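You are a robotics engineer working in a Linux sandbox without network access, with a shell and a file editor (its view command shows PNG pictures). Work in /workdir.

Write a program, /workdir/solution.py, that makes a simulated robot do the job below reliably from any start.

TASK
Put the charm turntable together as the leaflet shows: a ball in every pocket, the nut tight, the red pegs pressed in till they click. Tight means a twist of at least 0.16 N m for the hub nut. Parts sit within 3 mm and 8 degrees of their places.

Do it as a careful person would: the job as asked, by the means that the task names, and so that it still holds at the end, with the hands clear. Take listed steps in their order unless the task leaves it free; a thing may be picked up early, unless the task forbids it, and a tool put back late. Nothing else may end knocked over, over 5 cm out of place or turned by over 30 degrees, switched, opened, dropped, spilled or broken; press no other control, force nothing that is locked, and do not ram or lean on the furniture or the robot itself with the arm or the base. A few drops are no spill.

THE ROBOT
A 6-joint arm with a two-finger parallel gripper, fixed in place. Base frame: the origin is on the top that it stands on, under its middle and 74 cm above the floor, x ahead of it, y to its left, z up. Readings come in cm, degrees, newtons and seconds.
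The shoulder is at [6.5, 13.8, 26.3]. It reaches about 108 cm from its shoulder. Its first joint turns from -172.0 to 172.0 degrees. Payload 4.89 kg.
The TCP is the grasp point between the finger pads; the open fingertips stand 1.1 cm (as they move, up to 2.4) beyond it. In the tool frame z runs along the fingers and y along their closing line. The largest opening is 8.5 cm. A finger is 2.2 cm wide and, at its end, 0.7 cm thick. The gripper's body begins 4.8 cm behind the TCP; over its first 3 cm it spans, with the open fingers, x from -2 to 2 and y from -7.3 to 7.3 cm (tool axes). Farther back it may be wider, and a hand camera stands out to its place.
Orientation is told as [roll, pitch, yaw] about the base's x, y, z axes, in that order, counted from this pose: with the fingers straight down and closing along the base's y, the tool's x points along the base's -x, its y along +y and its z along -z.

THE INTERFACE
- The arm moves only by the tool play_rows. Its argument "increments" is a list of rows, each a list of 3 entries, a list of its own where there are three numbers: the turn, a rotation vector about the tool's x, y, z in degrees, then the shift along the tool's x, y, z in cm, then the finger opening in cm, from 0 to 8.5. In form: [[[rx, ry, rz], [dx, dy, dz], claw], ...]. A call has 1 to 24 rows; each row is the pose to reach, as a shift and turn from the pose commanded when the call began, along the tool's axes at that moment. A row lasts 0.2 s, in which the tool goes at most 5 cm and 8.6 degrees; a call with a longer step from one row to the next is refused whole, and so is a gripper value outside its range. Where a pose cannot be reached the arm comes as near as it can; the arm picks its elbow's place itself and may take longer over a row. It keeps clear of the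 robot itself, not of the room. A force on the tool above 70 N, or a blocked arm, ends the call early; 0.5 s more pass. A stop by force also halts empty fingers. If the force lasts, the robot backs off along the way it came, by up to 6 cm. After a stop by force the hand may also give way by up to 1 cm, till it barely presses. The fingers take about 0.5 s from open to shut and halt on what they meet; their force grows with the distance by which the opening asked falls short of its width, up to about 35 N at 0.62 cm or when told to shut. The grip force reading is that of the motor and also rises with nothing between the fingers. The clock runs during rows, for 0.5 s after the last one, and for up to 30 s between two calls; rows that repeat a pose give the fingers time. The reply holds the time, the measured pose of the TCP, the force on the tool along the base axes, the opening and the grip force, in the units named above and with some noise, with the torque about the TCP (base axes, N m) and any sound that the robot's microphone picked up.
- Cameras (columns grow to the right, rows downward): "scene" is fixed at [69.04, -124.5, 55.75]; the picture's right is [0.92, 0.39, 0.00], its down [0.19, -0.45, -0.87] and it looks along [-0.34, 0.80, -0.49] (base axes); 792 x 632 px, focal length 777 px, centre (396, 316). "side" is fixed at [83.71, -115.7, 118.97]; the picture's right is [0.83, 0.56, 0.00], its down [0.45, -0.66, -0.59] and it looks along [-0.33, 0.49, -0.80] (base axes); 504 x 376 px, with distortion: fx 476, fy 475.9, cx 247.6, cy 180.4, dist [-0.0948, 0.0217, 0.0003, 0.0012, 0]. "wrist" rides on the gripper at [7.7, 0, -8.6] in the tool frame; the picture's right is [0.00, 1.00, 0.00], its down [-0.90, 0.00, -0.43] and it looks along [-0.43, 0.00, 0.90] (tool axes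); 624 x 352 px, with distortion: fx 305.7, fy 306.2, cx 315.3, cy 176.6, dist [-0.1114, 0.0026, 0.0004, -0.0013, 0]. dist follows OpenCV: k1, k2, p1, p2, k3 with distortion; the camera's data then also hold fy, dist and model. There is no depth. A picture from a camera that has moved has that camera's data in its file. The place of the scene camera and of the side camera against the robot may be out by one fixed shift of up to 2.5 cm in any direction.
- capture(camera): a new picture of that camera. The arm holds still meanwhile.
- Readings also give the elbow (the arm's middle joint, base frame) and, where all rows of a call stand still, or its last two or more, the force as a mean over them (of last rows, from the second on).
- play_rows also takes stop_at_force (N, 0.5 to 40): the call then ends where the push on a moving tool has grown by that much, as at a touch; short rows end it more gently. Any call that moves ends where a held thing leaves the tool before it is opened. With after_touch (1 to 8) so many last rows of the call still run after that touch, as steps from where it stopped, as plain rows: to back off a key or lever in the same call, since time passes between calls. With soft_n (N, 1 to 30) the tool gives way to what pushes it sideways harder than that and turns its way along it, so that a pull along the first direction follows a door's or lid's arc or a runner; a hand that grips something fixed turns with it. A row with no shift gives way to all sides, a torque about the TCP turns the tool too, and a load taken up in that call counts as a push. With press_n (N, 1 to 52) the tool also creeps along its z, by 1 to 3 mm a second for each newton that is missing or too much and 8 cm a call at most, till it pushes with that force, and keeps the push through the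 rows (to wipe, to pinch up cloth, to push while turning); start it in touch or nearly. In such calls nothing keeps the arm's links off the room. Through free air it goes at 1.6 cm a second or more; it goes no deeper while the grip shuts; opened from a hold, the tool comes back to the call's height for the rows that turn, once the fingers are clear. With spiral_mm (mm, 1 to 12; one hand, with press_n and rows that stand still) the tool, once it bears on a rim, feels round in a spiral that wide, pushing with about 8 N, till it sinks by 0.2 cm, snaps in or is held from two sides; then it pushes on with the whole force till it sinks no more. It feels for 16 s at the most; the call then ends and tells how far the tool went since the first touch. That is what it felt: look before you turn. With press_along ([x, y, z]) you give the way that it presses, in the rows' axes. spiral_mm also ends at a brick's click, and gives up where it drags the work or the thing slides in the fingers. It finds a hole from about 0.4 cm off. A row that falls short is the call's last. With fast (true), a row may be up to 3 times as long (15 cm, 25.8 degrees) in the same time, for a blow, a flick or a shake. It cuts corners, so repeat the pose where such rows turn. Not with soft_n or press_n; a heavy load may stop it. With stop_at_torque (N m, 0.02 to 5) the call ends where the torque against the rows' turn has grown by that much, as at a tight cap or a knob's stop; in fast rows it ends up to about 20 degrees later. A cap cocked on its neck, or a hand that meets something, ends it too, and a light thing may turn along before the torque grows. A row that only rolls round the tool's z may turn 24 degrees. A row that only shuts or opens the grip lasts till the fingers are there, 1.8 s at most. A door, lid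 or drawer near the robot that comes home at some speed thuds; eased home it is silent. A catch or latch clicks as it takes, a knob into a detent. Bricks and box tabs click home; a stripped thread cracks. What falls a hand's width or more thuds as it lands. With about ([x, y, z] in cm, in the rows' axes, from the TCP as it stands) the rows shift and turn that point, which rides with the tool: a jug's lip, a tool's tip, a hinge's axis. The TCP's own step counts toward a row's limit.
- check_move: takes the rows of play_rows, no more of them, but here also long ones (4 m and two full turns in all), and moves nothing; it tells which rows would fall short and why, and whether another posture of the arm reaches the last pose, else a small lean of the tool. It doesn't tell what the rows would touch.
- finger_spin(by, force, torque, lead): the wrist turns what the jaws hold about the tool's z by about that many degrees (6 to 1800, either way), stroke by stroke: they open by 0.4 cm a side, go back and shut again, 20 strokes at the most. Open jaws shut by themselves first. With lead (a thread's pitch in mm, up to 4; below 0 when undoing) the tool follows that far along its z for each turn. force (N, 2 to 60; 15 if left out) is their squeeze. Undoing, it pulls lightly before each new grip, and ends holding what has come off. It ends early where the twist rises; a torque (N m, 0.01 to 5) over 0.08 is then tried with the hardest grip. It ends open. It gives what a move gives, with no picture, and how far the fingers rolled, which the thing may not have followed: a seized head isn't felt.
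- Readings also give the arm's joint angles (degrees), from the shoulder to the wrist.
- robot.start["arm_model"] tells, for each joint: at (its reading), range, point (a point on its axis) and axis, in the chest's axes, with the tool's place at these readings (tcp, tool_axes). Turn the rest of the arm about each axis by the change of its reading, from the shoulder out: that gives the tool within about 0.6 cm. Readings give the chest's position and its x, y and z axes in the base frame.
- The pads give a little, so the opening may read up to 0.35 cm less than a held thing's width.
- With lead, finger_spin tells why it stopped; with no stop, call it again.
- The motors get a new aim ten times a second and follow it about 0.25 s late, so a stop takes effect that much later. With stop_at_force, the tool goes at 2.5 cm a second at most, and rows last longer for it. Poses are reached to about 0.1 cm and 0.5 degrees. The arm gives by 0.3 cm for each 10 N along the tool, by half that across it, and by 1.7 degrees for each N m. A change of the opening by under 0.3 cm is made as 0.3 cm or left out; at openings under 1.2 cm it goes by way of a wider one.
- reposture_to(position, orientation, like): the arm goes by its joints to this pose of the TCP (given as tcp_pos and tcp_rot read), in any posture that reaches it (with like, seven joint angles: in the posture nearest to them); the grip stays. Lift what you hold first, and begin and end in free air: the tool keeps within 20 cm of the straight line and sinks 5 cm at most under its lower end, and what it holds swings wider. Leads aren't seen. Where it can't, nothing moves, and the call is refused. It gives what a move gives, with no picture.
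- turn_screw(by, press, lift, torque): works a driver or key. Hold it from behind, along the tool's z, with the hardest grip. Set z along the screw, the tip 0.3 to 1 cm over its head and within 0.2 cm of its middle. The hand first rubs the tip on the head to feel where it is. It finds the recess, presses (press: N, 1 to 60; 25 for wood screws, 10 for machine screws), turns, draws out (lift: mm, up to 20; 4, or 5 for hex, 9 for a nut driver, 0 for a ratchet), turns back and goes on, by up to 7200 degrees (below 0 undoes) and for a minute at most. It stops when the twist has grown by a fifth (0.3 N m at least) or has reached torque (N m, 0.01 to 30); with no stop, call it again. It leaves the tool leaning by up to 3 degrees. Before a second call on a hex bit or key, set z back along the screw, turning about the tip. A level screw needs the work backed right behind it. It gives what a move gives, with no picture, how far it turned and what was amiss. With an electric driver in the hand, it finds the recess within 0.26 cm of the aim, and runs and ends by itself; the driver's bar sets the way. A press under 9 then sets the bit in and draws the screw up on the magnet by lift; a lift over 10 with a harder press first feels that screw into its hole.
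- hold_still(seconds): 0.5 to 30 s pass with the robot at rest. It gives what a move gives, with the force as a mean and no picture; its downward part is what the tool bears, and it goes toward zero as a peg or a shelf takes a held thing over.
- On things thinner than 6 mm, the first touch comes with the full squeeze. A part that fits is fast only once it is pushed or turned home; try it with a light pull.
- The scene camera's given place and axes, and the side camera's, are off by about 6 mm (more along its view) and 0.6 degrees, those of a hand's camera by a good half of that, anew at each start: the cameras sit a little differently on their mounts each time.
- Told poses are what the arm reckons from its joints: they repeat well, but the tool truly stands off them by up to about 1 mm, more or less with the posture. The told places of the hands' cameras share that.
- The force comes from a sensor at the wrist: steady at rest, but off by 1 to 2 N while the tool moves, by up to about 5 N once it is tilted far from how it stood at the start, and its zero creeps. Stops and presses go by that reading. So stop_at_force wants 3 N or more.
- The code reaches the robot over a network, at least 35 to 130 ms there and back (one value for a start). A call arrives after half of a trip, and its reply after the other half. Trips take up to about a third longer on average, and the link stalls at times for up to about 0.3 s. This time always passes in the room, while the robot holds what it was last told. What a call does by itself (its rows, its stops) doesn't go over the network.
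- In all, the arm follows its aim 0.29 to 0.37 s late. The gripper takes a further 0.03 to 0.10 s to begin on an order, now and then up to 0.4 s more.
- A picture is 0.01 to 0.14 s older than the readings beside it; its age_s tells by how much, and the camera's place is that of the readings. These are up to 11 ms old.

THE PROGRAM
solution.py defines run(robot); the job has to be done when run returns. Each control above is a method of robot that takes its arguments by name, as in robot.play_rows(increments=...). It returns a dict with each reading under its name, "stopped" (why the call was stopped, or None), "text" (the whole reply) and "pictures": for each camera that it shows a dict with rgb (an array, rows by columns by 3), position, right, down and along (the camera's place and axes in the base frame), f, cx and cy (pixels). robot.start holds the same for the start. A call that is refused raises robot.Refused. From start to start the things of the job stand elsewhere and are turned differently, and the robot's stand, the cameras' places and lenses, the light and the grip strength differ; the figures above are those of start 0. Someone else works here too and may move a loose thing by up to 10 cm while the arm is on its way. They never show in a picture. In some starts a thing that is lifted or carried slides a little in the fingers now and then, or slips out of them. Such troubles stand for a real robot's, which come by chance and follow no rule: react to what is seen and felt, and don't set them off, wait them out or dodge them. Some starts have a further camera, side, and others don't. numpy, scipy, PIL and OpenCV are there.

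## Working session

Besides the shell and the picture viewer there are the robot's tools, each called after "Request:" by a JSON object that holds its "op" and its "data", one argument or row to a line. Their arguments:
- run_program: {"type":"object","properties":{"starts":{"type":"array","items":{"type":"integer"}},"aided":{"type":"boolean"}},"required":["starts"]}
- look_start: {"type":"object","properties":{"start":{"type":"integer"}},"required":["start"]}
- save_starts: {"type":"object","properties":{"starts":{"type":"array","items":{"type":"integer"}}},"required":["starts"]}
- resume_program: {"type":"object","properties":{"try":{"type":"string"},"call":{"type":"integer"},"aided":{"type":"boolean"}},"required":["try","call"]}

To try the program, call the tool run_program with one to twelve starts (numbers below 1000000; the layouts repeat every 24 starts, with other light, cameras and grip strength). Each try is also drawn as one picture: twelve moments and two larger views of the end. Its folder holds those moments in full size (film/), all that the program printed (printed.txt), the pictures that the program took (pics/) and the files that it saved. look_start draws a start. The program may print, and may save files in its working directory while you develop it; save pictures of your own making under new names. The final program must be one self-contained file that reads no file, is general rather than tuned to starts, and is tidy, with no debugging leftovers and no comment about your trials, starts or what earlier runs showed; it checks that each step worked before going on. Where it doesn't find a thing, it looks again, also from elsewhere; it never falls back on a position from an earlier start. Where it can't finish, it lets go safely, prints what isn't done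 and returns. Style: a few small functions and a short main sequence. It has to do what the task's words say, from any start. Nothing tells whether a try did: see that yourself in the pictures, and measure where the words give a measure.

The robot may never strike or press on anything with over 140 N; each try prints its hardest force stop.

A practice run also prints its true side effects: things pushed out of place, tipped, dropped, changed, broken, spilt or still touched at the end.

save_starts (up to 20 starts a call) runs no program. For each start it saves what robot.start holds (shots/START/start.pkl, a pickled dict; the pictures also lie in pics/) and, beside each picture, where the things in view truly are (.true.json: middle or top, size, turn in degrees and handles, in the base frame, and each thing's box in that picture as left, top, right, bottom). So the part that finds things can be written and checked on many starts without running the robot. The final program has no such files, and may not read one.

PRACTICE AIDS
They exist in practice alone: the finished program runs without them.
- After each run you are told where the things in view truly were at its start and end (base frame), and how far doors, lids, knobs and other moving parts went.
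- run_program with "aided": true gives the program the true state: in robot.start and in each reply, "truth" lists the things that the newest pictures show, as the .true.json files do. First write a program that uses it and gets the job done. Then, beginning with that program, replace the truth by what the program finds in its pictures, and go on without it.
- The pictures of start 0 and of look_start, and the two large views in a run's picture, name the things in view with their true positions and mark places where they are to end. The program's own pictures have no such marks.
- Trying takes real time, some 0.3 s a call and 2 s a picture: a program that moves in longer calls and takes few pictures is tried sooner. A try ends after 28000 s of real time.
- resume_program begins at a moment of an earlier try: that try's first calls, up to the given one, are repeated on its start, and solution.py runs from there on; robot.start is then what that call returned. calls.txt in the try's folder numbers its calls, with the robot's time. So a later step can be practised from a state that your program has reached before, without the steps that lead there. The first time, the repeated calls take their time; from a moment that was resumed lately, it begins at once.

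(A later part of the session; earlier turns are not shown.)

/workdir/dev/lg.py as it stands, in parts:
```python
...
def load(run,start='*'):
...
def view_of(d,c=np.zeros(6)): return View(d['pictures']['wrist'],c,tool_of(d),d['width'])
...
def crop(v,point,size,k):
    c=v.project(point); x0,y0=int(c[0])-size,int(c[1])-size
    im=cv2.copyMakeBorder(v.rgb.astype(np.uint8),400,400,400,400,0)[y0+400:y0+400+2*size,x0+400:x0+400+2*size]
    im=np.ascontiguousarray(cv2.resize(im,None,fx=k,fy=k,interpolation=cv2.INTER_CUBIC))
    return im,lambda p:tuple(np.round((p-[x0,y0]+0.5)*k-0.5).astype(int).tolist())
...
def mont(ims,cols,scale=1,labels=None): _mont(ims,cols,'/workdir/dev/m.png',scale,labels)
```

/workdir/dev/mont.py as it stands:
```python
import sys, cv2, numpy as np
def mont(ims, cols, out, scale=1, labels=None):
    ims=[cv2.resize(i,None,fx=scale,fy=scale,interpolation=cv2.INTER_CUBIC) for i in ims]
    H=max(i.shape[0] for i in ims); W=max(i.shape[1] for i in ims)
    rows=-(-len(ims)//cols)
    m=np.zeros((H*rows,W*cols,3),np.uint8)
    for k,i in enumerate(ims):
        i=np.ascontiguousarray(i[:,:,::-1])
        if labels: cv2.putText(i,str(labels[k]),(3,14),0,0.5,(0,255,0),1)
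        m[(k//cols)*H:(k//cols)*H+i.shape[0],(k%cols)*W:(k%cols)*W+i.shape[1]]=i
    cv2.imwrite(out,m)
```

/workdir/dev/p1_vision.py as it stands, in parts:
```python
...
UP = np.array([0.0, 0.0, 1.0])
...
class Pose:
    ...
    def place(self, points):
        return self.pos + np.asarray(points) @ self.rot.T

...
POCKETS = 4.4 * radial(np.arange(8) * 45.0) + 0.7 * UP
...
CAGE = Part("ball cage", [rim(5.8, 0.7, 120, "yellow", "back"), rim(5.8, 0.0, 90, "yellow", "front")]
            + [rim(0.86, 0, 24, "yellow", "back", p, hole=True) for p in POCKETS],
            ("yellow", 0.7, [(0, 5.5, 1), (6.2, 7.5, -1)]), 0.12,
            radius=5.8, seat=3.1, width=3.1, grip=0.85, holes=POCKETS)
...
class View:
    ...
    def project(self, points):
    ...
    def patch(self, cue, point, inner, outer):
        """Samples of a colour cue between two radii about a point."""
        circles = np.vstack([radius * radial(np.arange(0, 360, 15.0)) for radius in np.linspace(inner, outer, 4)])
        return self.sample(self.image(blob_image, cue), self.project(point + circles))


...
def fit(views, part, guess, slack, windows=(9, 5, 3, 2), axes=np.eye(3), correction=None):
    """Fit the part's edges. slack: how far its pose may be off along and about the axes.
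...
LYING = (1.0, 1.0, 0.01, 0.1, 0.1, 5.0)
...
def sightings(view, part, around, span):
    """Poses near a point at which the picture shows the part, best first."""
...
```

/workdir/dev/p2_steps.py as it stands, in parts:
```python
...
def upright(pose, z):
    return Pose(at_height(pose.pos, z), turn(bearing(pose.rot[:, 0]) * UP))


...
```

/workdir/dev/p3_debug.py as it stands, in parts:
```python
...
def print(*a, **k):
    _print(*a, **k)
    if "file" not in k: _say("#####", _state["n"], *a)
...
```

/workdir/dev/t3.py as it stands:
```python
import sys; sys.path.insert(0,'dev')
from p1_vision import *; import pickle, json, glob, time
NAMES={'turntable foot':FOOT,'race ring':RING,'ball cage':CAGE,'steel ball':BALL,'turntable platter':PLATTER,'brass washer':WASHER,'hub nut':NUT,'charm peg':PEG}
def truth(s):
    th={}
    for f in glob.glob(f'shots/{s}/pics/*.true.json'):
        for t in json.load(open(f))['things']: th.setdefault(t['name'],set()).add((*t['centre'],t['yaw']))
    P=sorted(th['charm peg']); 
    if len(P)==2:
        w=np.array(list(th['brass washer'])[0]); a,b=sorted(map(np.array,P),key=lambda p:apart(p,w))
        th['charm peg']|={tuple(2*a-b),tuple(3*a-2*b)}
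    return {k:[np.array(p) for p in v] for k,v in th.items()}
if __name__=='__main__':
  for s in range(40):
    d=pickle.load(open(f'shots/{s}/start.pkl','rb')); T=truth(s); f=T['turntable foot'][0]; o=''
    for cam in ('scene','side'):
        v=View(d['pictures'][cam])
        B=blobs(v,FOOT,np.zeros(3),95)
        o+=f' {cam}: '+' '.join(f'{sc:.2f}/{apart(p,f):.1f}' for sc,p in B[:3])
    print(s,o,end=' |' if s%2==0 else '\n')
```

```bash
cd /workdir && sed -n 1,420p dev/p2_steps.py
```

```text
# ---------------------------------------------------------------- the arm

PIVOT = np.array([6.0, 0.0, 0.0])   # the first joint's axis
PLATE = ((-14, -21.6), (15.2, 13.5))  # corners of the robot's stand, which overhangs the bench
SIDESTEP = 13.4                     # the hand stands this far beside the plane of the arm
CARRY = 15.0                        # TCP height that clears the turntable
HIGH = 30.0                         # TCP height that clears the leaflet
HOVER = 4.0
HEMMED = 10.2                       # nearer to the axis than this, the platter is in an upright hand's way
THREAD = 8.55                       # height of the nut where its thread meets the stud's
PITCH = 1.25                        # mm, of the stud's thread
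TORQUE = 0.24                       # N m, half as much again as the least that counts as tight


def wrapped(degrees):
    return (degrees + 180) % 360 - 180


def heading(pos):
    """The first joint's angle with the hand over a place."""
    return bearing(pos - PIVOT) - np.degrees(np.arcsin(min(SIDESTEP / apart(pos, PIVOT), 1)))


def lean_for(pos):
    """The least outward lean of the fingers with which the wrist reaches a place."""
    forward = np.sqrt(max(apart(pos, PIVOT) ** 2 - SIDESTEP ** 2, 0))
    for lean in sorted(range(-36, 37, 2), key=abs):
        sin, cos = np.sin(np.radians(lean)), np.cos(np.radians(lean))
        out, up = forward - 24.2 * sin - 10 * cos, pos[2] + 24.2 * cos - 10 * sin - 26.3
        if out > 17 and np.hypot(out, up) < 79.5:
            return lean
    raise Trouble("a place is out of reach")


def stance(pos, twist=0.0, lean=None):
    """A tool pose. At twist 0 the camera is on the side of the robot's base."""
    lean = lean_for(pos) if lean is None else lean
    return Pose(pos, turn(heading(pos) * UP) @ turn([0, -lean, 0]) @ turn(twist * UP) @ FINGERS_DOWN)


def unfold(pose):
    """A tool pose as reach, bearing, height, twist and swing, in which moves are straight."""
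    attitude = pose.rot @ FINGERS_DOWN
    yaw = np.degrees(2 * np.arctan2(*Rotation.from_matrix(attitude).as_quat()[2:]))
    return np.array([apart(pose.pos, PIVOT), bearing(pose.pos - PIVOT), pose.pos[2],
                     wrapped(yaw - heading(pose.pos)), *rotvec(turn(-yaw * UP) @ attitude)[:2]])


def fold(q):
    pos = PIVOT + q[0] * radial(q[1]) + q[2] * UP
    return Pose(pos, turn((heading(pos) + q[3]) * UP) @ turn([q[4], q[5], 0]) @ FINGERS_DOWN)


class Arm:
    """Moves in the base frame, from the measured pose, and minds what the fingers hold."""

    def __init__(self, robot):
        self.robot = robot
        self.correction = np.zeros(6)   # of the wrist camera's place
        self.load = None                # the part in the fingers
        self.hold = None                # its pose in the tool frame
        self.trail = []                 # the poses by which it was lifted
        self.note(robot.start)
        self.opening = min(self.width, 8.5)

    def note(self, reply):
        self.reply = reply
        attitude = Rotation.from_euler("xyz", reply["tcp_rot"], degrees=True).as_matrix()
        self.tool = Pose(np.array(reply["tcp_pos"], float), attitude @ FINGERS_DOWN)
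        self.width = reply["width"]
        return reply

    @property
    def load_height(self):
        return (self.tool @ self.hold).pos[2]

    def play(self, poses, **options):
        steps = [self.tool.inverse() @ pose for pose in poses]
        rows = [[rotvec(step.rot).tolist(), step.pos.tolist(), float(self.opening)] for step in steps]
        self.note(self.robot.play_rows(increments=rows, **options))
        if self.load and self.width < self.opening + 0.2:
            part, self.load = self.load, None
            raise Slipped(f"the {part.name} is not in the fingers")
        return self.reply

    def move(self, goal, step=4.0, **options):
        """Go to a pose in rows of about step cm. Tells whether the way was free."""
        a, b = unfold(self.tool), unfold(goal)
        span = np.abs(b - a)
        length = np.linalg.norm([span[0], np.radians(span[1]) * max(a[0], b[0]), span[2]])
        angle = abs(heading(goal.pos) - heading(self.tool.pos) + b[3] - a[3]) + np.hypot(*span[4:])
        count = int(max(length / step, angle / min(7.0, 3 * step))) + 1
        poses = [fold(a + (b - a) * k / count) for k in range(1, count + 1)]
        for first in range(0, count, 22):
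            rows = poses[first:first + 22]
            if self.play(rows + rows[-1:], **options)["stopped"]:
                return False
        return True

    def settle(self, goal):
        """Work off the last fractions of a millimetre, as far as the steps of the motors allow."""
        for allowed in (0.04, 0.05, 0.06, 0.07, 0.08, 0.1):
            error = goal.inverse() @ self.tool
            if apart(goal.pos, self.tool.pos) < allowed and max(abs(error.pos[2]) * 4, *abs(rotvec(error.rot))) < 0.7:
                return
            self.move(goal, 1.0)

    def travel(self, goal):
        """Go to a pose by way of a safe height, and feel the way below it."""
        step, safe = (2.5, CARRY + max(self.load.grip - 1, 0)) if self.load else (4.0, CARRY)
        low = goal.pos[2] < safe - 1
        if apart(goal.pos, self.tool.pos) > 2.5 or np.linalg.norm(rotvec(goal.rot.T @ self.tool.rot)) > 8:
            self.rise(safe, step)
            if low:
                self.move(Pose(at_height(goal.pos, safe), goal.rot), step)
        free = self.move(goal, 1.0, stop_at_force=8) if low else self.move(goal, step)
        if not free or np.linalg.norm(self.tool.pos - goal.pos) > 2:
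            raise Trouble("the arm did not get through")

    def rise(self, height, step=4.0):
        if self.tool.pos[2] < height - 0.5:
            self.move(Pose(at_height(self.tool.pos, height), self.tool.rot), step)

    def lower(self, depth, force=4.0, step=0.25):
        """Go straight down until something bears the tool. Tells whether something did."""
        return not self.move(self.tool.raised(-depth), step, stop_at_force=force)

    def feel_in(self, force, reach):
        """Feel round for a hole and push into it."""
        self.play([self.tool] * 4, press_n=force, spiral_mm=reach, press_along=(-UP @ self.tool.rot).tolist())

    def screw(self, degrees):
        """Spin the nut along its thread. Tells whether the twist rose to the torque that makes it tight."""
        self.load = None
        self.note(self.robot.finger_spin(by=degrees, lead=np.copysign(PITCH, degrees), torque=TORQUE))
        self.opening = self.width
        return "rose to the torque" in self.reply["text"]

    def grip(self, opening):
        self.opening = opening
        self.play([self.tool] * 3)

    def let_go(self, gap=1.3):
        self.move(self.tool.raised(0.1), 0.5)
        self.load = None
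        self.grip(self.width + gap)
        self.rise(CARRY, 2.0)

    def look(self, pose=None):
        """A picture of the wrist camera, from a pose if one is given."""
        if pose:
            self.travel(pose)
        picture = self.robot.capture(camera="wrist")["pictures"]["wrist"]
        return View(picture, self.correction, self.tool, self.width)


# ---------------------------------------------------------------- finding things

def upright(pose, z):
    return Pose(at_height(pose.pos, z), turn(bearing(pose.rot[:, 0]) * UP))


def swing_to(axis, goal):
    """The least rotation that turns one unit vector into another."""
    across = np.cross(axis, goal)
    return turn(across * np.degrees(np.arccos(np.clip(axis @ goal, -1, 1))) / max(np.linalg.norm(across), 1e-9))


def crossing(views, points):
    """The point nearest to the lines of sight through the points."""
    rays = [point - view.camera.pos for view, point in zip(views, points)]
    across = [np.eye(3) - np.outer(ray, ray) / (ray @ ray) for ray in rays]
    return np.linalg.solve(sum(across), sum(matrix @ point for matrix, point in zip(across, points)))


class Bench:
    """Knows where the turntable stands and finds the parts around it."""

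    def __init__(self, arm):
        self.arm = arm
        self.axis = None
        self.overview = []   # pictures of the whole bench
        self.hints = {}      # for each part, places where it may lie
        self.origins = {}    # where each part was first found
        self.clicks = 0      # how many pegs are home

    def turntable_hints(self):
        """Round where it stood, or at first where the fixed cameras show its blue foot."""
        if self.axis is not None:
            return [self.axis + offset * radial(heading(self.axis)) for offset in (0, 10, -10)]
        hits = []
        for name in set(self.arm.robot.start["pictures"]) - {"wrist"}:
            view = View(self.arm.robot.capture(camera=name)["pictures"][name])
            hits += [hit for hit in blobs(view, FOOT, PIVOT, 90, 3) if 30 < apart(hit[1], PIVOT) < 85][:1]
        return [pos for _, pos in sorted(hits, key=lambda hit: -hit[0])]

    def find_turntable(self):
        """Find it from high up by its uppermost disc. Returns that disc."""
        for hint in self.turntable_hints():
            self.arm.rise(HIGH)
            view = self.arm.look(stance(at_height(hint, HIGH)))
            for disc in (PLATTER, CAGE, FOOT):
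                for pose in sightings(view, disc, at_height(hint, disc.seat), 30):
                    if abs(pose.pos[2] - disc.seat) < (3 if disc is FOOT else 1.2):
                        self.axis = at_height(pose.pos, 0)
                        return disc
        raise Trouble("the turntable was not found")

    def measure_axis(self):
        """From two opposite sides, so that what is left of the camera's error cancels."""
        disc = self.find_turntable()
        views = [self.arm.look(stance(self.axis + (CARRY + disc.seat) * UP, twist)) for twist in (-90, 90)]
        guess = spun(views[0], disc, Pose(self.axis + disc.seat * UP))
        pose, share = fit(views, disc, guess, (1, 1, 0.3, 0.01, 0.01, 5), (14, 9, 5, 3, 2))
        if share < 0.4:
            raise Trouble("the turntable is not where it was")
        self.axis = at_height(pose.pos, 0)

    def calibrate(self):
        """Fit the wrist camera's place to views of the cage from several sides."""
        _, cage = self.find(CAGE)
        views = []
        for twist, x, y, z in ((90, 0, 0, 9), (90, 0, 0, 17), (0, 2, 4, 12), (0, -3, -4, 12), (-90, 0, 0, 17), (-90, 0, 0, 9)):
            views.append(self.arm.look(stance(at_height(cage.pos, z) + turn(heading(cage.pos) * UP) @ [x, y, 0], twist)))
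        correction = self.arm.correction.copy()
        _, share = fit(views, CAGE, upright(cage, 0), (1, 1, 0.01, 0.05, 0.05, 5), (14, 9, 5, 3, 2), correction=correction)
        if share < 0.8:
            raise Trouble("the camera could not be calibrated")
        self.arm.correction = correction
        for view in self.overview:
            view.correct(correction)

    def survey(self, spread):
        """Picture the bench from high up, out along one side of the foot and back along the other."""
        outward = radial(bearing(self.axis - PIVOT))
        self.overview, self.hints = [], {}
        for twist, side, reaches in ((0, spread, (36, 52, 68, 80)), (160, -spread, (80, 64, 48, 34))):
            for reach in reaches:
                place = PIVOT + reach * outward + side * np.cross(UP, outward)
                self.arm.rise(HIGH)
                self.arm.move(stance(at_height(place, HIGH), twist))
                self.overview.append(self.arm.look())

    def is_loose(self, part, pos):
        """Whether a part seen there is within reach and not one that is already fitted."""
        fitted = part in (BALL, PEG) and apart(pos, self.axis) < 8
        return not fitted and 15 < apart(pos, PIVOT) < 103

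    def surveyed(self, part, z):
        """Where the survey shows a part at a height. A small one has to be at the same place in two pictures."""
        seen = [pose.pos for view in self.overview for pose in sightings(view, part, self.axis + z * UP, 55)
                if self.is_loose(part, pose.pos)]
        groups = [[other for other in seen if apart(pos, other) < 1.0] for pos in seen]
        places = []
        for group in sorted(groups, key=len, reverse=True):
            place = np.mean(group, 0)
            if (len(group) > 1 or part in DISCS) and all(apart(place, other) > 1.5 for other in places):
                places.append(place)
        return places

    def nearest(self, view, part, place):
        """The sighting next to a place, at that height or any other where a part comes to lie."""
        for z in dict.fromkeys((round(place[2], 1), part.rest, 0.0, 1.4, 3.0, 5.5, 8.0)):
            found = [pose for pose in sightings(view, part, at_height(place, z), 13) if self.is_loose(part, pose.pos)]
            if found:
                return min(found, key=lambda pose: apart(pose.pos, place))
        return None

    def grasp_pose(self, part, pose, twist=None):
        """The tool pose at which the fingers hold a part. Next to the turntable they open along its rim."""
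        place = pose.pos
        lean = max((lean_for(at_height(place, z)) for z in (place[2] + 3, CARRY)), key=abs)
        if twist is None:
            cramped = 1 < apart(place, self.axis) < 16 and not lean and not part.handle
            twist = np.clip(wrapped(bearing(self.axis - place) - heading(place)), -160, 160) if cramped else 0.0
        rot = swing_to(UP, pose.rot[:, 2]) @ stance(place, twist, lean).rot
        pads = pose.place((part.grip + 0.5 + 1.1 * abs(np.sin(np.radians(lean)))) * UP)
        pads += part.handle * np.sign(rot[:, 1] @ (self.axis - place)) * rot[:, 1]
        return Pose(pads - (fingertip_reach(part.width) - 0.5) * rot[:, 2], rot)

    def measure(self, views, part, sighted):
        """A part's pose from its sightings in two views, or None if they do not agree."""
        middle = part.blob[1] * UP
        pose = Pose(crossing(views, [pose.pos + middle for pose in sighted]) - middle, sighted[-1].rot)
        if part.edges:
            pose, share = fit(views, part, pose, LOOSE if part in (*DISCS, FALLEN) else LEVEL, (9, 5, 3, 2))
            if share < part.share - 0.1:
                return None
        support = min((part.rest, 0.0), key=lambda z: abs(z - pose.pos[2]))
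        if abs(support - pose.pos[2]) < 0.6 and pose.tilt < (12 if part is FALLEN else 2.5):
            eye = views[-1].camera.pos - middle
            return upright(Pose(eye + (pose.pos - eye) * (eye[2] - support) / (eye[2] - pose.pos[2]), pose.rot), support)
        return pose if (-2 if part in DISCS else -0.4) < pose.pos[2] < 10 else None

    def close_look(self, part, place):
        """Hover over a place until two views show the part right under the hand."""
        for _ in range(4):
            hover = self.grasp_pose(part, Pose(place)).raised(HOVER)
            above = Pose(at_height(hover.pos, max(CARRY, hover.pos[2])), hover.rot)
            aside = above.shifted(np.copysign(8, hover.rot[:, 1] @ (self.axis - place)) * hover.rot[:, 1])
            views = [self.arm.look(pose) for pose in (aside, hover if apart(place, self.axis) > 9 else above)]
            sighted = [pose for view in views if (pose := self.nearest(view, part, place))]
            if not sighted:
                return None
            pose = self.measure(views, part, sighted) if len(sighted) == 2 else None
            if pose and apart(pose.pos, place) < 1.0:
                return pose if self.is_loose(part, pose.pos) else None
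            place = (pose or sighted[-1]).pos
        return None

    def follow_hints(self, part):
        """Look where a part was seen or lost, and last on the turntable."""
        self.arm.rise(CARRY)
        self.arm.opening = part.width + 1.3
        if part not in self.hints:
            self.hints[part] = self.surveyed(part, part.rest) or self.surveyed(part, 0.0)
        hints, pose = self.hints[part], None
        while hints and not pose:
            pose = self.close_look(part, hints.pop(0))
        if self.overview and not pose:
            pose = self.close_look(part, self.axis + part.seat * UP)
        if pose:
            hints.append(pose.pos)
            self.origins.setdefault(part, pose.pos)
        return pose

    def find(self, *parts):
        """One of these loose parts and its pose, with the hand over it."""
        for spread in (None, 6, 20, -20):
            if spread:
                self.survey(spread)
            for part in parts:
                if pose := self.follow_hints(part):
                    return part, pose
        raise Missing(f"the {parts[0].name} was not found")

    def clearing(self):
        """A pose on the bare bench where the cage lay, facing away from the ring's rest."""
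        place = at_height(self.origins[CAGE], 0)
        return Pose(place, turn(bearing(place - self.origins[RING]) * UP))

    def inspect(self, part):
        """A picture of the turntable, and the pose of a part at or near its seat or None."""
        height = CARRY + 5 * (part.seat > CAGE.seat)
        view = self.arm.look(stance(self.axis + height * UP + 2 * radial(heading(self.axis))))
        return view, next(iter(sightings(view, part, self.axis + part.seat * UP, 3)), None)

    def seated(self, part, pose):
        return (pose is not None and apart(pose.pos, self.axis) < 0.25
                and abs(pose.pos[2] - part.seat) < 0.35 and pose.tilt < (1.8 if part is RING else 6))

    def holes(self, disc):
        """The pockets of the cage or the sockets of the platter: those seen empty, and the others."""
        view, pose = self.inspect(disc)
        if not self.seated(disc, pose):
            raise Trouble(f"the {disc.name} is not in its seat")
        pose, _ = fit([view], disc, upright(pose, disc.seat), LYING, (3, 2))
        holes = pose.place(disc.holes)
        filled = np.array([is_filled(view, disc, hole) for hole in holes])
        return list(holes[~filled]), list(holes[filled])

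    def hole_near(self, disc, place):
        """The empty hole next to a place, seen anew, for the disc turns easily."""
        empty, _ = self.holes(disc)
        if not empty:
            raise Trouble(f"no hole of the {disc.name} is seen to be empty")
        return min(empty, key=lambda hole: apart(hole, place))


# ---------------------------------------------------------------- handling

def way_out(part, place):
    """The shift that brings a part out from under the robot's stand."""
    away = at_height(place[:2] - np.clip(place[:2], *PLATE), 0)
    return radial(bearing(away)) * max(part.radius + 1 - np.linalg.norm(away), 0)


def reach(arm, goal, opening, way=UP):
    """Bring the open fingers to a goal from a direction, or else back out. Tells whether they are there."""
    start = goal.shifted(way * max(min(arm.tool.pos[2], CARRY) - goal.pos[2], 3 if way[2] > 0.999 else 6))
    arm.opening = opening
    arm.travel(start)
    arm.move(goal, 0.5, stop_at_force=5)
    there = arm.tool.pos[2] < goal.pos[2] + 0.3
    if not there:
        arm.move(start, 1.0)
    return there


def grasp(arm, part, pose, goal):
    """Close the fingers on a part, with the tool at the goal."""
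    if not reach(arm, goal, part.width + 1.3):
        raise Trouble(f"the fingers did not get down to the {part.name}")
    arm.grip(max(part.width - 1.0, 0))
    if abs(arm.width - part.width) > min(0.4, part.width / 2):
        arm.grip(arm.width + 1.3)
        raise Trouble(f"the fingers did not close on the {part.name}")
    arm.load, arm.hold = part, arm.tool.inverse() @ pose
    arm.hold.pos[1] = np.sign(arm.hold.pos[1]) * part.handle
    arm.trail = [arm.tool, arm.tool.raised(2)]
    if (shift := way_out(part, pose.pos)).any():
        arm.trail[1:] = [arm.tool.raised(3.5), arm.tool.raised(3.5).shifted(shift)]


def lift(arm):
    for waypoint in arm.trail[1:]:
        arm.move(waypoint, 0.5)


def holds(bench, part, pose):
    """Ways to get at a stray part: tool pose, opening and the direction to come from."""
    distance, outward = apart(pose.pos, bench.axis), bearing(pose.pos - bench.axis)
    if distance < 13.5 and pose.pos[2] < 3:
        lean, shift = 15 * (distance < HEMMED), max(8.65 - distance, 0)
        tries = [(outward + angle, shift + more) for angle, more in ((0, 0), (0, 0.5), (20, 0.3), (-20, 0.3))]
    else:
        lean, along = 0, bearing(pose.rot[:, 0])
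        tries = [(along + angle, shift) for shift in (0, 0.6, -0.6) for angle in (0, 90, 45, 135)]
```

```bash
cd /workdir && sed -n 420,900p dev/p2_steps.py
```

```text
        tries = [(along + angle, shift) for shift in (0, 0.6, -0.6) for angle in (0, 90, 45, 135)]
    slant = turn(lean * np.cross(UP, radial(outward)))
    for direction, shift in tries:
        twist = wrapped(direction + 180 - heading(pose.pos))
        twist = twist if lean and abs(twist) < 150 else (twist + 90) % 180 - 90
        goal = bench.grasp_pose(part, Pose(pose.pos + shift * radial(direction)), twist)
        tips = goal.place(fingertip_reach(part.width) * UP)
        endways = (part is FALLEN) * (pose.rot[:, 0] @ goal.rot[:, 1])
        shifted = tips + slant @ (goal.pos - tips) + 0.7 * endways * goal.rot[:, 1] + lean / 60 * UP
        yield Pose(shifted, slant @ goal.rot), part.width + 1.3 + 3 * abs(endways), slant @ UP


def lay_out(arm, bench, part, pose):
    """Pick a stray part up in any way that there is room for, and lay it down in the open."""
    way = next((way for goal, opening, way in holds(bench, part, pose) if reach(arm, goal, opening, way)), None)
    if way is None:
        raise Trouble(f"there is no room for the fingers round the {part.name}")
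    arm.grip(0)
    arm.hold, arm.trail = arm.tool.inverse() @ pose, [arm.tool, arm.tool.shifted(6 * way)]
    lift(arm)
    arm.load = part
    spot = bench.clearing()
    goal = unfold(spot @ arm.hold.inverse())
    goal[3] = np.clip(goal[3], -150, 150)
    arm.travel(fold(goal).raised(1.5))
    arm.lower(1.8)
    arm.let_go()
    bench.hints[part] = [spot.pos]


def locate(arm, bench, part):
    """The pose of a loose part, which is first brought into the open if it lies against the turntable."""
    _, pose = bench.find(part)
    if part in (WASHER, NUT) and pose.pos[2] < 3 and apart(pose.pos, bench.axis) < HEMMED:
        lay_out(arm, bench, part, pose)
        _, pose = bench.find(part)
    return pose


def take(arm, bench, part, pose=None):
    """Lift a part from a pose, or else from where it is found."""
    pose = pose or locate(arm, bench, part)
    grasp(arm, part, pose, bench.grasp_pose(part, pose))
    lift(arm)


def put_back(arm):
    """Set the part in the fingers down where it was taken from."""
    arm.travel(arm.trail[-1])
    arm.move(arm.trail[1], 0.5)
    arm.lower(arm.tool.pos[2] - arm.trail[0].pos[2], 6)
    arm.let_go()


def measure_hold(arm):
    """See how the part sits in the fingers now, for it may have slid. Returns the picture."""
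    view, part = arm.look(), arm.load
    slack = (0.3, 0.1, 0.3, 3, 4, 3) if part in DISCS else (0.2, 0.01, 0.01, 0.01, 0.01, 0.01)
    pads = Pose(1.5 * UP)
    for pitch in (0, 6, -6, 12, -12):
        guess = arm.tool @ Pose(pads.pos, turn([0, pitch, 0])) @ pads.inverse() @ arm.hold
        pose, share = fit([view], part, guess, slack, (14, 9, 5, 3, 2) if part in DISCS else (9, 5, 3, 2), axes=arm.tool.rot)
        if share > (0.7 if part is PEG else 0.55) and (part in DISCS or apart(pose.pos, guess.pos) < 0.3):
            arm.hold = arm.tool.inverse() @ pose
            return view
    raise Trouble(f"the {part.name} has slid in the fingers")


def presenting(hold, place, twist):
    """The tool pose that holds a part upright at a place."""
    rot = stance(place, twist, 0).rot
    rot = swing_to(rot @ hold.rot[:, 2], UP) @ rot
    return Pose(place - rot @ hold.pos, rot)


def bring(arm, place, twist=0.0):
    """Carry the part to a place and line it up there."""
    arm.travel(presenting(arm.hold, place, twist))
    measure_hold(arm)
    arm.settle(presenting(arm.hold, place, twist))


def slide_on(arm, seat):
    """Lower the part along the spindle until it rests at a height."""
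    for _ in range(3):
        borne = arm.lower(arm.load_height - seat + 0.6)
        if not borne:
            break
        if arm.load_height < seat + 0.25:
            return
        arm.feel_in(8, 3)
    raise Trouble(f"the {arm.load.name} does not go on the spindle")


def tangential(place, axis):
    """The twist nearest to 0 at which the fingers close roughly along the circle about the axis."""
    twist = (bearing(place - axis) - heading(place) + 90) % 180 - 90
    return twist - np.clip(twist, -25, 25)


# ---------------------------------------------------------------- the steps
# Each one looks first and returns True if its work is done. Else it does a piece of that work.

def get_ready(arm, bench, part):
    if not arm.correction.any():
        bench.find_turntable()
        bench.calibrate()
    bench.measure_axis()
    return True


def push_ring(arm, bench, ring):
    """Push the ring from outside until it drops over the foot's boss."""
    outward = radial(bearing(ring.pos - bench.axis))
    twist = (bearing(outward) - heading(bench.axis)) % 180 - 90
    start = stance(at_height(ring.pos, 2.75 + fingertip_reach(0)) + 7.0 * outward, twist)
    arm.opening = 0.0
    arm.travel(start.raised(2))
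    arm.move(start, 0.3, stop_at_force=4)
    arm.move(Pose(at_height(bench.axis, start.pos[2]) + 6.2 * outward, start.rot), 0.15, stop_at_force=6)
    arm.move(arm.tool.shifted(0.5 * outward))


def fit_ring(arm, bench, part):
    """The ring is held by its wall, so it is laid down off centre, with room for the inner finger."""
    _, ring = bench.inspect(RING)
    if bench.seated(RING, ring):
        return True
    if ring and apart(ring.pos, bench.axis) < 2.5:
        push_ring(arm, bench, ring)
        return False
    take(arm, bench, RING)
    aside = presenting(arm.hold, bench.axis, 0).pos - bench.axis
    bring(arm, bench.axis + 1.4 * radial(bearing(aside)) + 10.3 * UP)
    if not arm.lower(arm.load_height - 2.2) or arm.load_height > 3.6:
        raise Trouble("the race ring does not come to lie on the foot")
    arm.let_go(0.6)
    return False


def fit_on_spindle(arm, bench, part):
    if bench.seated(part, bench.inspect(part)[1]):
        return True
    take(arm, bench, part)
    bring(arm, bench.axis + 10.3 * UP)
    slide_on(arm, part.seat)
    arm.let_go()
    return False


def fit_ball(arm, bench, part):
    pockets, _ = bench.holes(CAGE)
    if not pockets:
        return True
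    take(arm, bench, BALL)
    pocket = bench.hole_near(CAGE, pockets[0])
    arm.travel(presenting(arm.hold, at_height(pocket, 4.6), tangential(pocket, bench.axis)))
    if not arm.lower(1.9, 3) or arm.load_height > 3.8:
        raise Trouble("the ball does not go into its pocket")
    arm.let_go(0.7)
    return False


def start_nut(arm, bench):
    """Carry the nut to the stud and turn it into the thread."""
    lift(arm)
    bring(arm, bench.axis + 10.0 * UP, 70)
    slide_on(arm, THREAD)
    start = arm.tool
    arm.play([start @ Pose(np.zeros(3), turn(7.0 * k * UP)) for k in range(1, 22)], press_n=5)


def fit_nut(arm, bench, part):
    pose = locate(arm, bench, NUT)
    grasp(arm, NUT, pose, bench.grasp_pose(NUT, pose))
    if apart(pose.pos, bench.axis) > 0.5:
        start_nut(arm, bench)
    tight = any(arm.screw(1800) for _ in range(4))
    if tight and arm.load_height > NUT.seat + 0.25:
        arm.screw(-720)
        arm.grip(NUT.width + 1.3)
        tight = False
    arm.rise(CARRY, 2.0)
    if not tight or not bench.seated(NUT, bench.inspect(NUT)[1]):
        raise Slipped("the hub nut is not tight on the washer")
    return True


def probes(place, count):
    """Points at which to try a hole that is seen at a place, the likeliest first."""
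    rings = [(0, [0]), (0.18, [0, 180, 60, 240, 120, 300]), (0.34, range(0, 360, 30))]
    return [radius * radial(heading(place) + angle) for radius, angles in rings for angle in angles][:count]


def stand_up(arm, bench, pose):
    """Lay a fallen peg out in the open. From there, take it slantwise by its pin and stand it in its block."""
    spot = bench.clearing()
    if apart(pose.pos, spot.pos) > 3 or pose.rot[:, 0] @ spot.rot[:, 0] < 0.9:
        return lay_out(arm, bench, FALLEN, pose)
    bench.hints[HOLE] = [at_height(bench.origins[PEG], HOLE.rest)]
    _, hole = bench.find(HOLE)
    _, pose = bench.find(FALLEN)
    slant = turn([0, 50, 0]) @ FINGERS_DOWN
    grasp(arm, PEG, pose @ TOPPLED, pose @ Pose([2.15, 0, 0.1] + slant @ [1.1, 0, -fingertip_reach(0)], slant))
    lift(arm)
    arm.travel(presenting(arm.hold, hole.pos + UP, 0))
    measure_hold(arm)
    for offset in probes(hole.pos, 19):
        arm.move(presenting(arm.hold, hole.pos + offset + 0.4 * UP, 0), 0.5)
        if arm.lower(1.4, 3, 0.1) and arm.load_height < HOLE.rest - 0.35:
            arm.let_go()
            bench.hints[FALLEN] = []
            bench.hints[PEG].append(at_height(hole.pos, PEG.rest))
            return
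    raise Trouble("the fallen peg does not go into its block")


def press_home(arm):
    """Push the peg down till it clicks, or is felt to stand on the socket's rim. Tells whether it clicked."""
    arm.lower(1.2, 4, 0.1)
    heights = []
    while "snap" not in arm.reply["text"] and len(heights) < 12:
        arm.move(arm.tool.raised(-0.3), 0.1)
        heights.append(arm.tool.pos[2])
        if arm.reply["contact_force"][2] > (18 if heights[0] - heights[-1] < 0.1 and len(heights) > 1 else 48):
            break
    clicked = "snap" in arm.reply["text"]
    arm.move(arm.tool.raised(0.04 * arm.reply["contact_force"][2]), 0.2)
    return clicked


def plug_in(arm, bench, socket):
    """Press the peg into a socket, which is measured in the same picture as the peg."""
    twist = tangential(socket, bench.axis)
    arm.move(Pose(bench.axis + 14 * radial(bearing(arm.tool.pos - bench.axis)) + CARRY * UP, arm.tool.rot), 2.5)
    for offset in probes(socket, 7):
        arm.travel(presenting(arm.hold, socket + 1.7 * UP, twist))
        seen = sightings(measure_hold(arm), SOCKET, socket, 2.5)
        socket = seen[0].pos if seen else bench.hole_near(PLATTER, socket)
        arm.travel(presenting(arm.hold, socket + offset + 0.4 * UP, twist))
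        arm.settle(presenting(arm.hold, socket + offset + 0.4 * UP, twist))
        if press_home(arm):
            bench.clicks += 1
            return arm.let_go()
    raise Trouble("the peg did not click")


def press_again(arm, bench, sockets):
    """A peg has come into a socket without a click, so press them all."""
    for socket in sockets:
        pose = Pose(at_height(socket, 5.3))
        grasp(arm, PEG, pose, bench.grasp_pose(PEG, pose, tangential(socket, bench.axis)))
        press_home(arm)
        arm.let_go()
    bench.clicks = len(sockets)


def fit_peg(arm, bench, part):
    if bench.hints.get(FALLEN) and (pose := bench.follow_hints(FALLEN)):
        stand_up(arm, bench, pose)
        return False
    empty, filled = bench.holes(PLATTER)
    if len(filled) > bench.clicks:
        press_again(arm, bench, filled)
    elif not empty:
        return True
    elif (found := bench.find(PEG, FALLEN))[0] is PEG:
        take(arm, bench, *found)
        plug_in(arm, bench, empty[0])
    return False


STEPS = [(get_ready, FOOT, 1), (fit_ring, RING, 3), (fit_on_spindle, CAGE, 1), (fit_ball, BALL, 8),
         (fit_on_spindle, PLATTER, 1), (fit_on_spindle, WASHER, 1), (fit_nut, NUT, 1), (fit_peg, PEG, 16)]


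def recover(arm, bench, part, trouble):
    """Free the hand, note where a lost part is likely to lie, and see whether the turntable has moved."""
    if isinstance(trouble, Slipped):
        lost = FALLEN if part is PEG else part
        bench.hints.setdefault(lost, []).insert(0, at_height(arm.tool.pos, 0))
    if arm.load:
        put_back(arm)
    arm.rise(CARRY, 2.0)
    if part is not FOOT:
        bench.measure_axis()


def complete(arm, bench, step, part, rounds):
    """Repeat a step until it is seen to be done. Tells whether it is."""
    pending = None
    for _ in range(rounds + 9):
        try:
            if pending:
                recover(arm, bench, part, pending)
            pending = None
            if step(arm, bench, part):
                return True
        except (Trouble, arm.robot.Refused) as trouble:
            print(f"{part.name}: {trouble}")
            pending = trouble
            if isinstance(trouble, Missing):
                break
    return False


def stand_clear(arm):
    try:
        if arm.load:
            put_back(arm)
        arm.rise(HIGH)
    except (Trouble, arm.robot.Refused) as trouble:
        print(f"standing clear: {trouble}")


def run(robot):
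    arm = Arm(robot)
    bench = Bench(arm)
    for k, (step, part, rounds) in enumerate(STEPS):
        if not complete(arm, bench, step, part, rounds):
            print("Not done:", ", ".join(part.name for _, part, _ in STEPS[max(k, 1):]))
            break
    stand_clear(arm)
```

```bash
cd /workdir && cat dev/p3_debug.py dev/lg.py dev/sq.sh dev/sum.sh dev/build.sh dev/mk_resume.py; ls runs | tail -20; cat dev/e_drop.py | tail -60
```

```text
# ================================================================ development logger (not part of the final program)
import pickle as _pickle, sys as _sys, traceback as _tb
_run, _fit, _LOG, _T = run, fit, [], open("trace.txt", "w")
_NAMES = {'foot': 'turntable foot', 'ball': 'steel ball', 'platter': 'turntable platter', 'washer': 'brass washer', 'peg': 'charm peg', 'fallen peg': 'charm peg'}
_state = {"n": 0, "truth": [], "known": {}}
def _say(*a):
    print(*a, file=_T, flush=True)
def _where():
    return ">".join(f.name for f in _tb.extract_stack()[:-2] if f.name not in ("run", "complete", "call", "play", "<module>", "fit", "<lambda>", "<listcomp>", "<genexpr>") and "solution" in f.filename)
class _Spy:
    def __init__(s, robot):
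        s._r = robot
    def __getattr__(s, name):
        thing = getattr(s._r, name)
        if name in ("start", "Refused"):
            return thing
        def call(**kw):
            r = thing(**kw); _state["n"] += 1
            opts = {k: v for k, v in kw.items() if k not in ("increments", "press_along")}
            if name == "capture":
                _state["truth"] = r.get("truth") or []
                _LOG.append((f'{_state["n"]} {_where()}', {**_state.get("last", {}), **r}))
                _say(_state["n"], "PIC", len(_LOG) - 1, _where())
            elif name != "check_move":
                _state["last"] = r
                extra = [l[:170] for l in r["text"].split("\n") if l.split(":")[0] not in ("time", "tcp_pos", "tcp_rot", "contact_force", "wrist_torque", "width", "grip_force", "joint angles", "elbow", "chest position", "chest axes", "mean force", "truth") and not l.startswith("joints allow") and l.strip()]
                _say(_state["n"], _where(), len(kw.get("increments", [])), opts or "", "t", r["time"], r["tcp_pos"], r["tcp_rot"], "F", r["contact_force"], "T", r["wrist_torque"], "w", r["width"], r["grip_force"], extra or "")
            return r
        return call
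def fit(views, part, guess, slack, *a, **k):
    pose, share = _fit(views, part, guess, slack, *a, **k)
    if _sys._getframe(1).f_code.co_name not in ("sightings", "<genexpr>", "<listcomp>"):
        near = sorted((t for t in _state["truth"] if t["name"] == _NAMES.get(part.name, part.name)), key=lambda t: apart(t["centre"], pose.pos))[:1]
        _say("     fit", _sys._getframe(1).f_code.co_name, part.name, pose.pos.round(2), f"tilt {pose.tilt:.1f} share {share:.2f} moved", (pose.pos - guess.pos).round(2),
             [("TRUE", t["centre"], t["foot_top_z"], t["tilt"]) for t in near], k["correction"].round(3) if k.get("correction") is not None else "")
    return pose, share
_print = print
def print(*a, **k):
    _print(*a, **k)
    if "file" not in k: _say("#####", _state["n"], *a)
def _spy_method(cls, name):
    inner = getattr(cls, name)
    def call(self, *a):
        r = inner(self, *a)
        part = next(x for x in a if isinstance(x, Part)); pose = r[1] if name == "inspect" else r
        if name == "holes":
            _say("     free", len(r[0]))
        elif pose is None:
            _say("    ", name, part.name, None)
        else:
            near = sorted((t for t in _state["truth"] if t["name"] == _NAMES.get(part.name, part.name)), key=lambda t: apart(t["centre"], pose.pos))[:1]
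            _say("    ", name, part.name, pose.pos.round(2), f"tilt {pose.tilt:.1f}", [("TRUE", t["centre"], t["foot_top_z"], t["tilt"]) for t in near])
        return r
    setattr(cls, name, call)
for _n in ("inspect", "measure", "holes"): _spy_method(Bench, _n)
def run(robot):
    np.set_printoptions(suppress=True)
    try:
        _run(_Spy(robot))
    finally:
        for _, d in _LOG:
            for p in d["pictures"].values():
                p["rgb"] = cv2.imencode(".png", p["rgb"])[1]
        _pickle.dump(_LOG, open("log.pkl", "wb"))
import sys; sys.path.insert(0,'/workdir/dev')
import pickle, glob, types
exec(open('/workdir/dev/p1_vision.py').read()+open('/workdir/dev/p2_steps.py').read())
from mont import mont
import re
def load(run,start='*'):
    run=glob.glob(f'/workdir/runs/{int(run):03d}_start{start}')[0]
    L=pickle.load(open(run+'/log.pkl','rb'))
    for t,d in L:
        for p in d['pictures'].values():
            if p['rgb'].ndim<3: p['rgb']=cv2.imdecode(p['rgb'],1)
    m=re.findall(r'fit calibrate.*\] \[(.*)\]',open(run+'/trace.txt').read())
    c=np.array(m[-1].split(),float) if m else np.zeros(6)
    return L,c
def tool_of(d): return Pose(np.array(d['tcp_pos']), Rotation.from_euler('xyz', d['tcp_rot'], degrees=True).as_matrix()@FINGERS_DOWN)
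def view_of(d,c=np.zeros(6)): return View(d['pictures']['wrist'],c,tool_of(d),d['width'])
def true(d,name): return [t for t in d.get('truth') or [] if t['name']==name]
def crop(v,point,size,k):
    c=v.project(point); x0,y0=int(c[0])-size,int(c[1])-size
    im=cv2.copyMakeBorder(v.rgb.astype(np.uint8),400,400,400,400,0)[y0+400:y0+400+2*size,x0+400:x0+400+2*size]
    im=np.ascontiguousarray(cv2.resize(im,None,fx=k,fy=k,interpolation=cv2.INTER_CUBIC))
    return im,lambda p:tuple(np.round((p-[x0,y0]+0.5)*k-0.5).astype(int).tolist())
def overlay(v,part,pose,size=None,window=3,px=480,gain=1):
    c=pose.place(np.mean([e.points.mean(0) for e in part.edges],0) if part.edges else [0,0,0.8])
    if size is None:
        P=v.project(pose.place(np.vstack([e.points for e in part.edges]))); size=int(np.abs(P-v.project(c)).max()*1.3+8)
    im,f=crop(v,c,size,max(1,int(px/(2*size))))
    im=np.clip(im*float(gain),0,255).astype(np.uint8)
    if part.edges:
        eye=pose.inverse().place(v.camera.pos)
        for e in part.edges:
            for p in v.project(pose.place(e.points[e.seen_from(eye)])): cv2.circle(im,f(p),1,(0,255,0),-1)
        for p in match_edges(v,part,pose,window)[1]: cv2.circle(im,f(p),1,(255,0,255),-1)
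    else: cv2.circle(im,f(v.project(c)),2,(0,255,0),-1)
    return im

from t3 import truth as _truth
NM={'turntable foot':FOOT,'race ring':RING,'ball cage':CAGE,'steel ball':BALL,'turntable platter':PLATTER,'brass washer':WASHER,'hub nut':NUT,'charm peg':PEG}
def truth(s): return _truth(s%24)
_mont=mont
def mont(ims,cols,scale=1,labels=None): _mont(ims,cols,'/workdir/dev/m.png',scale,labels)
#!/bin/bash
# sq.sh RUN START FROM TO : compact trace between two call numbers
awk -v a=$3 -v b=$4 '{ if ($1 ~ /^[0-9]+$/) n=$1+0; if (n>=a && n<=b) print }' /workdir/runs/$(printf %03d $1)_start$2/trace.txt | sed -E 's/; the commanded pose[^"]*//; s/the force on the tool changed by as much as was asked/force/; s/fit_peg>//; s/fit_on_spindle/fos/; s/plug_in>//; s/travel>move/tm/; s/find>follow_hints>close_look>/cl>/; s/stop_at_force/saf/; s/ T \[[^]]*\]//; s/ t [0-9.]+ / /; s/\(.TRUE., //; s/stopped in row/row/' | grep -vE "${X:-PIC}" | cut -c1-${W:-165}
#!/bin/bash
# sum.sh RUN : troubles per start
for d in /workdir/runs/$(printf %03d $1)_start*; do echo "== $(basename $d) snaps $(grep -c 'heard: snap' $d/trace.txt) thuds $(grep -c 'heard: thud' $d/trace.txt) spirals $(grep -c spiral_mm $d/trace.txt) tight $(grep -c 'rose to the torque' $d/trace.txt) pegtries $(grep -c 'press_home>lower' $d/trace.txt) surveys $(( $(grep -c 'PIC.*survey' $d/trace.txt) / 8 ))"; grep "#####" $d/trace.txt | cut -c7-90; done
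#!/bin/bash
cd /workdir
if [ "$1" = final ]; then cat dev/p1_vision.py dev/p2_steps.py > solution.py; else cat dev/p1_vision.py dev/p2_steps.py dev/p3_debug.py > solution.py; fi
python3 -c "import ast;ast.parse(open('solution.py').read())" && wc -l solution.py
"""mk_resume.py RUN START FIRST_STEP [extra code] : build a solution that goes on from a step with the earlier run's knowledge."""
exec(open('/workdir/dev/lg.py').read())
run_,s,k=int(sys.argv[1]),int(sys.argv[2]),int(sys.argv[3]); extra=sys.argv[4] if len(sys.argv)>4 else ''
L,c=load(run_,s); T=truth(s)
org={n:at_height(T[name][0],0).tolist() for n,name in (('CAGE','ball cage'),('RING','race ring'))}
open('/workdir/dev/e_resume.py','w').write(f'''

def run(robot):
    arm = Arm(robot); bench = Bench(arm)
    arm.correction = np.array({c.tolist()})
    bench.axis = np.array({at_height(T['turntable foot'][0],0).tolist()})
    bench.origins = {{CAGE: np.array({org['CAGE']}), RING: np.array({org['RING']})}}
    {extra}
    for step, part, rounds in STEPS[{k}:]:
        if not complete(arm, bench, step, part, rounds):
            print("Not done:", part.name); break
    stand_clear(arm)
''')
import os; os.system('/workdir/dev/exp.sh e_resume.py')
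026_start14
026_start35
026_start9
027_start9
028_start9
029_start1
029_start10
029_start11
029_start3
029_start4
029_start5
029_start6
029_start7
030_start3
031_start7
032_start11
033_start12
033_start13
033_start15
033_start4

def run(robot):
    arm = Arm(robot); bench = Bench(arm)
    rng = np.random.default_rng(int(abs(robot.start["pictures"]["wrist"]["rgb"].astype(int).sum())) % 9973)
    inner, todo = bring, {RING, CAGE, PLATTER, WASHER, NUT}
    def dropping(arm, place, twist=0.0):
        if arm.load not in todo: return inner(arm, place, twist)
        todo.discard(arm.load)
        arm.rise(CARRY, 2.5)
        goal = presenting(arm.hold, place, twist); away = arm.tool.pos - goal.pos; way = radial(bearing(away))
        d = rng.uniform(2, 13); print("DROP", arm.load.name, round(d, 1))
        arm.move(Pose(at_height(goal.pos + (d + 1) * way, CARRY), arm.tool.rot), 2.5); arm.opening = arm.width + 1.5
        arm.move(arm.tool.shifted(-1.5 * way), 1.0)
    globals()['bring'] = dropping
    for step, part, rounds in STEPS[:7]:
        if not complete(arm, bench, step, part, rounds):
            print("Not done:", part.name); break
    stand_clear(arm)
```

```bash
cd /workdir && cat runs/033_start15/printed.txt; grep -nE "free|inspect ball cage" runs/033_start15/trace.txt | cut -c1-170; grep -n "PIC.*holes" runs/033_start15/trace.txt | tail -6
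```

```text
DROP race ring 9.7
race ring: the race ring is not in the fingers
DROP ball cage 11.3
ball cage: the ball cage is not in the fingers
DROP platter 6.3
platter: the platter is not in the fingers
DROP washer 6.4
washer: the washer is not in the fingers
DROP hub nut 5.8
hub nut: the hub nut is not in the fingers
133:     inspect ball cage None
161:     inspect ball cage None
197:     inspect ball cage [ 26.35 -45.62   3.07] tilt 0.5 [('TRUE', [26.4, -45.6, 3.9], [3.1, 4.6], 0)]
200:     inspect ball cage [ 26.36 -45.64   3.09] tilt 0.5 [('TRUE', [26.4, -45.6, 3.9], [3.1, 4.6], 0)]
202:     free 8
216:     inspect ball cage [ 26.36 -45.64   3.1 ] tilt 0.7 [('TRUE', [26.4, -45.6, 3.9], [3.1, 4.6], 0)]
218:     free 8
227:     inspect ball cage [ 26.35 -45.6    3.07] tilt 0.6 [('TRUE', [26.4, -45.6, 3.9], [3.1, 4.6], 0)]
229:     free 7
243:     inspect ball cage [ 26.36 -45.6    3.09] tilt 0.4 [('TRUE', [26.4, -45.6, 3.9], [3.1, 4.6], 0)]
245:     free 7
254:     inspect ball cage [ 26.36 -45.6    3.07] tilt 0.4 [('TRUE', [26.4, -45.6, 3.9], [3.1, 4.6], 0)]
256:     free 6
270:     inspect ball cage [ 26.35 -45.63   3.07] tilt 0.6 [('TRUE', [26.4, -45.6, 3.9], [3.1, 4.6], 0)]
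272:     free 6
281:     inspect ball cage [ 26.31 -45.59   3.07] tilt 0.6 [('TRUE', [26.4, -45.6, 3.9], [3.1, 4.6], 0)]
283:     free 5
297:     inspect ball cage [ 26.33 -45.61   3.07] tilt 0.7 [('TRUE', [26.4, -45.6, 3.9], [3.1, 4.6], 0)]
299:     free 5
308:     inspect ball cage [ 26.33 -45.61   3.06] tilt 0.8 [('TRUE', [26.4, -45.6, 3.9], [3.1, 4.6], 0)]
310:     free 4
324:     inspect ball cage [ 26.32 -45.61   3.07] tilt 0.7 [('TRUE', [26.4, -45.6, 3.9], [3.1, 4.6], 0)]
326:     free 4
335:     inspect ball cage [ 26.33 -45.58   3.07] tilt 0.7 [('TRUE', [26.4, -45.6, 3.9], [3.1, 4.6], 0)]
337:     free 3
351:     inspect ball cage [ 26.33 -45.59   3.05] tilt 0.6 [('TRUE', [26.4, -45.6, 3.9], [3.1, 4.6], 0)]
353:     free 3
362:     inspect ball cage [ 26.32 -45.59   3.05] tilt 0.7 [('TRUE', [26.4, -45.6, 3.9], [3.1, 4.6], 0)]
364:     free 2
378:     inspect ball cage [ 26.32 -45.6    3.09] tilt 0.9 [('TRUE', [26.4, -45.6, 3.9], [3.1, 4.6], 0)]
380:     free 2
388:     inspect ball cage [ 26.35 -45.59   3.08] tilt 0.6 [('TRUE', [26.4, -45.6, 3.9], [3.1, 4.6], 0)]
390:     free 0
323:260 PIC 68 fit_ball>hole_near>holes>inspect>look
334:268 PIC 69 fit_ball>holes>inspect>look
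350:280 PIC 72 fit_ball>hole_near>holes>inspect>look
361:288 PIC 73 fit_ball>holes>inspect>look
377:300 PIC 76 fit_ball>hole_near>holes>inspect>look
387:307 PIC 77 fit_ball>holes>inspect>look
```

```bash
cd /workdir && cat > dev/t22.py <<'E'
exec(open('/workdir/dev/lg.py').read())
L,c=load(33,15)
ims=[]
for i in (73,76,77):
    t,d=L[i]; v=view_of(d,c); ax=np.array([26.35,-45.6,3.1])
    p=sightings(v,CAGE,ax,3)[0]; p,_=fit([v],CAGE,upright(p,3.1),LYING,(3,2))
    H=p.place(POCKETS)
    s=[np.log(v.patch("bright", h - 0.1 * UP, 0.1, 0.33) + 0.1).std() for h in H]
    im,f=crop(v,ax+0.7*UP,100,3)
    for h,x in zip(H,s): cv2.putText(im,f'{x:.3f}',f(v.project(h)+[-12,-14]),0,0.55,(255,0,255),2)
    print(np.round(s,3)); ims.append(im)
mont(ims,3)
E
python3 dev/t22.py
```

```text
[0.255 0.231 0.22  0.23  0.216 0.241 0.004 0.004]
[0.236 0.224 0.26  0.276 0.3   0.294 0.002 0.002]
[0.222 0.251 0.221 0.265 0.18  0.147 0.14  0.088]
```

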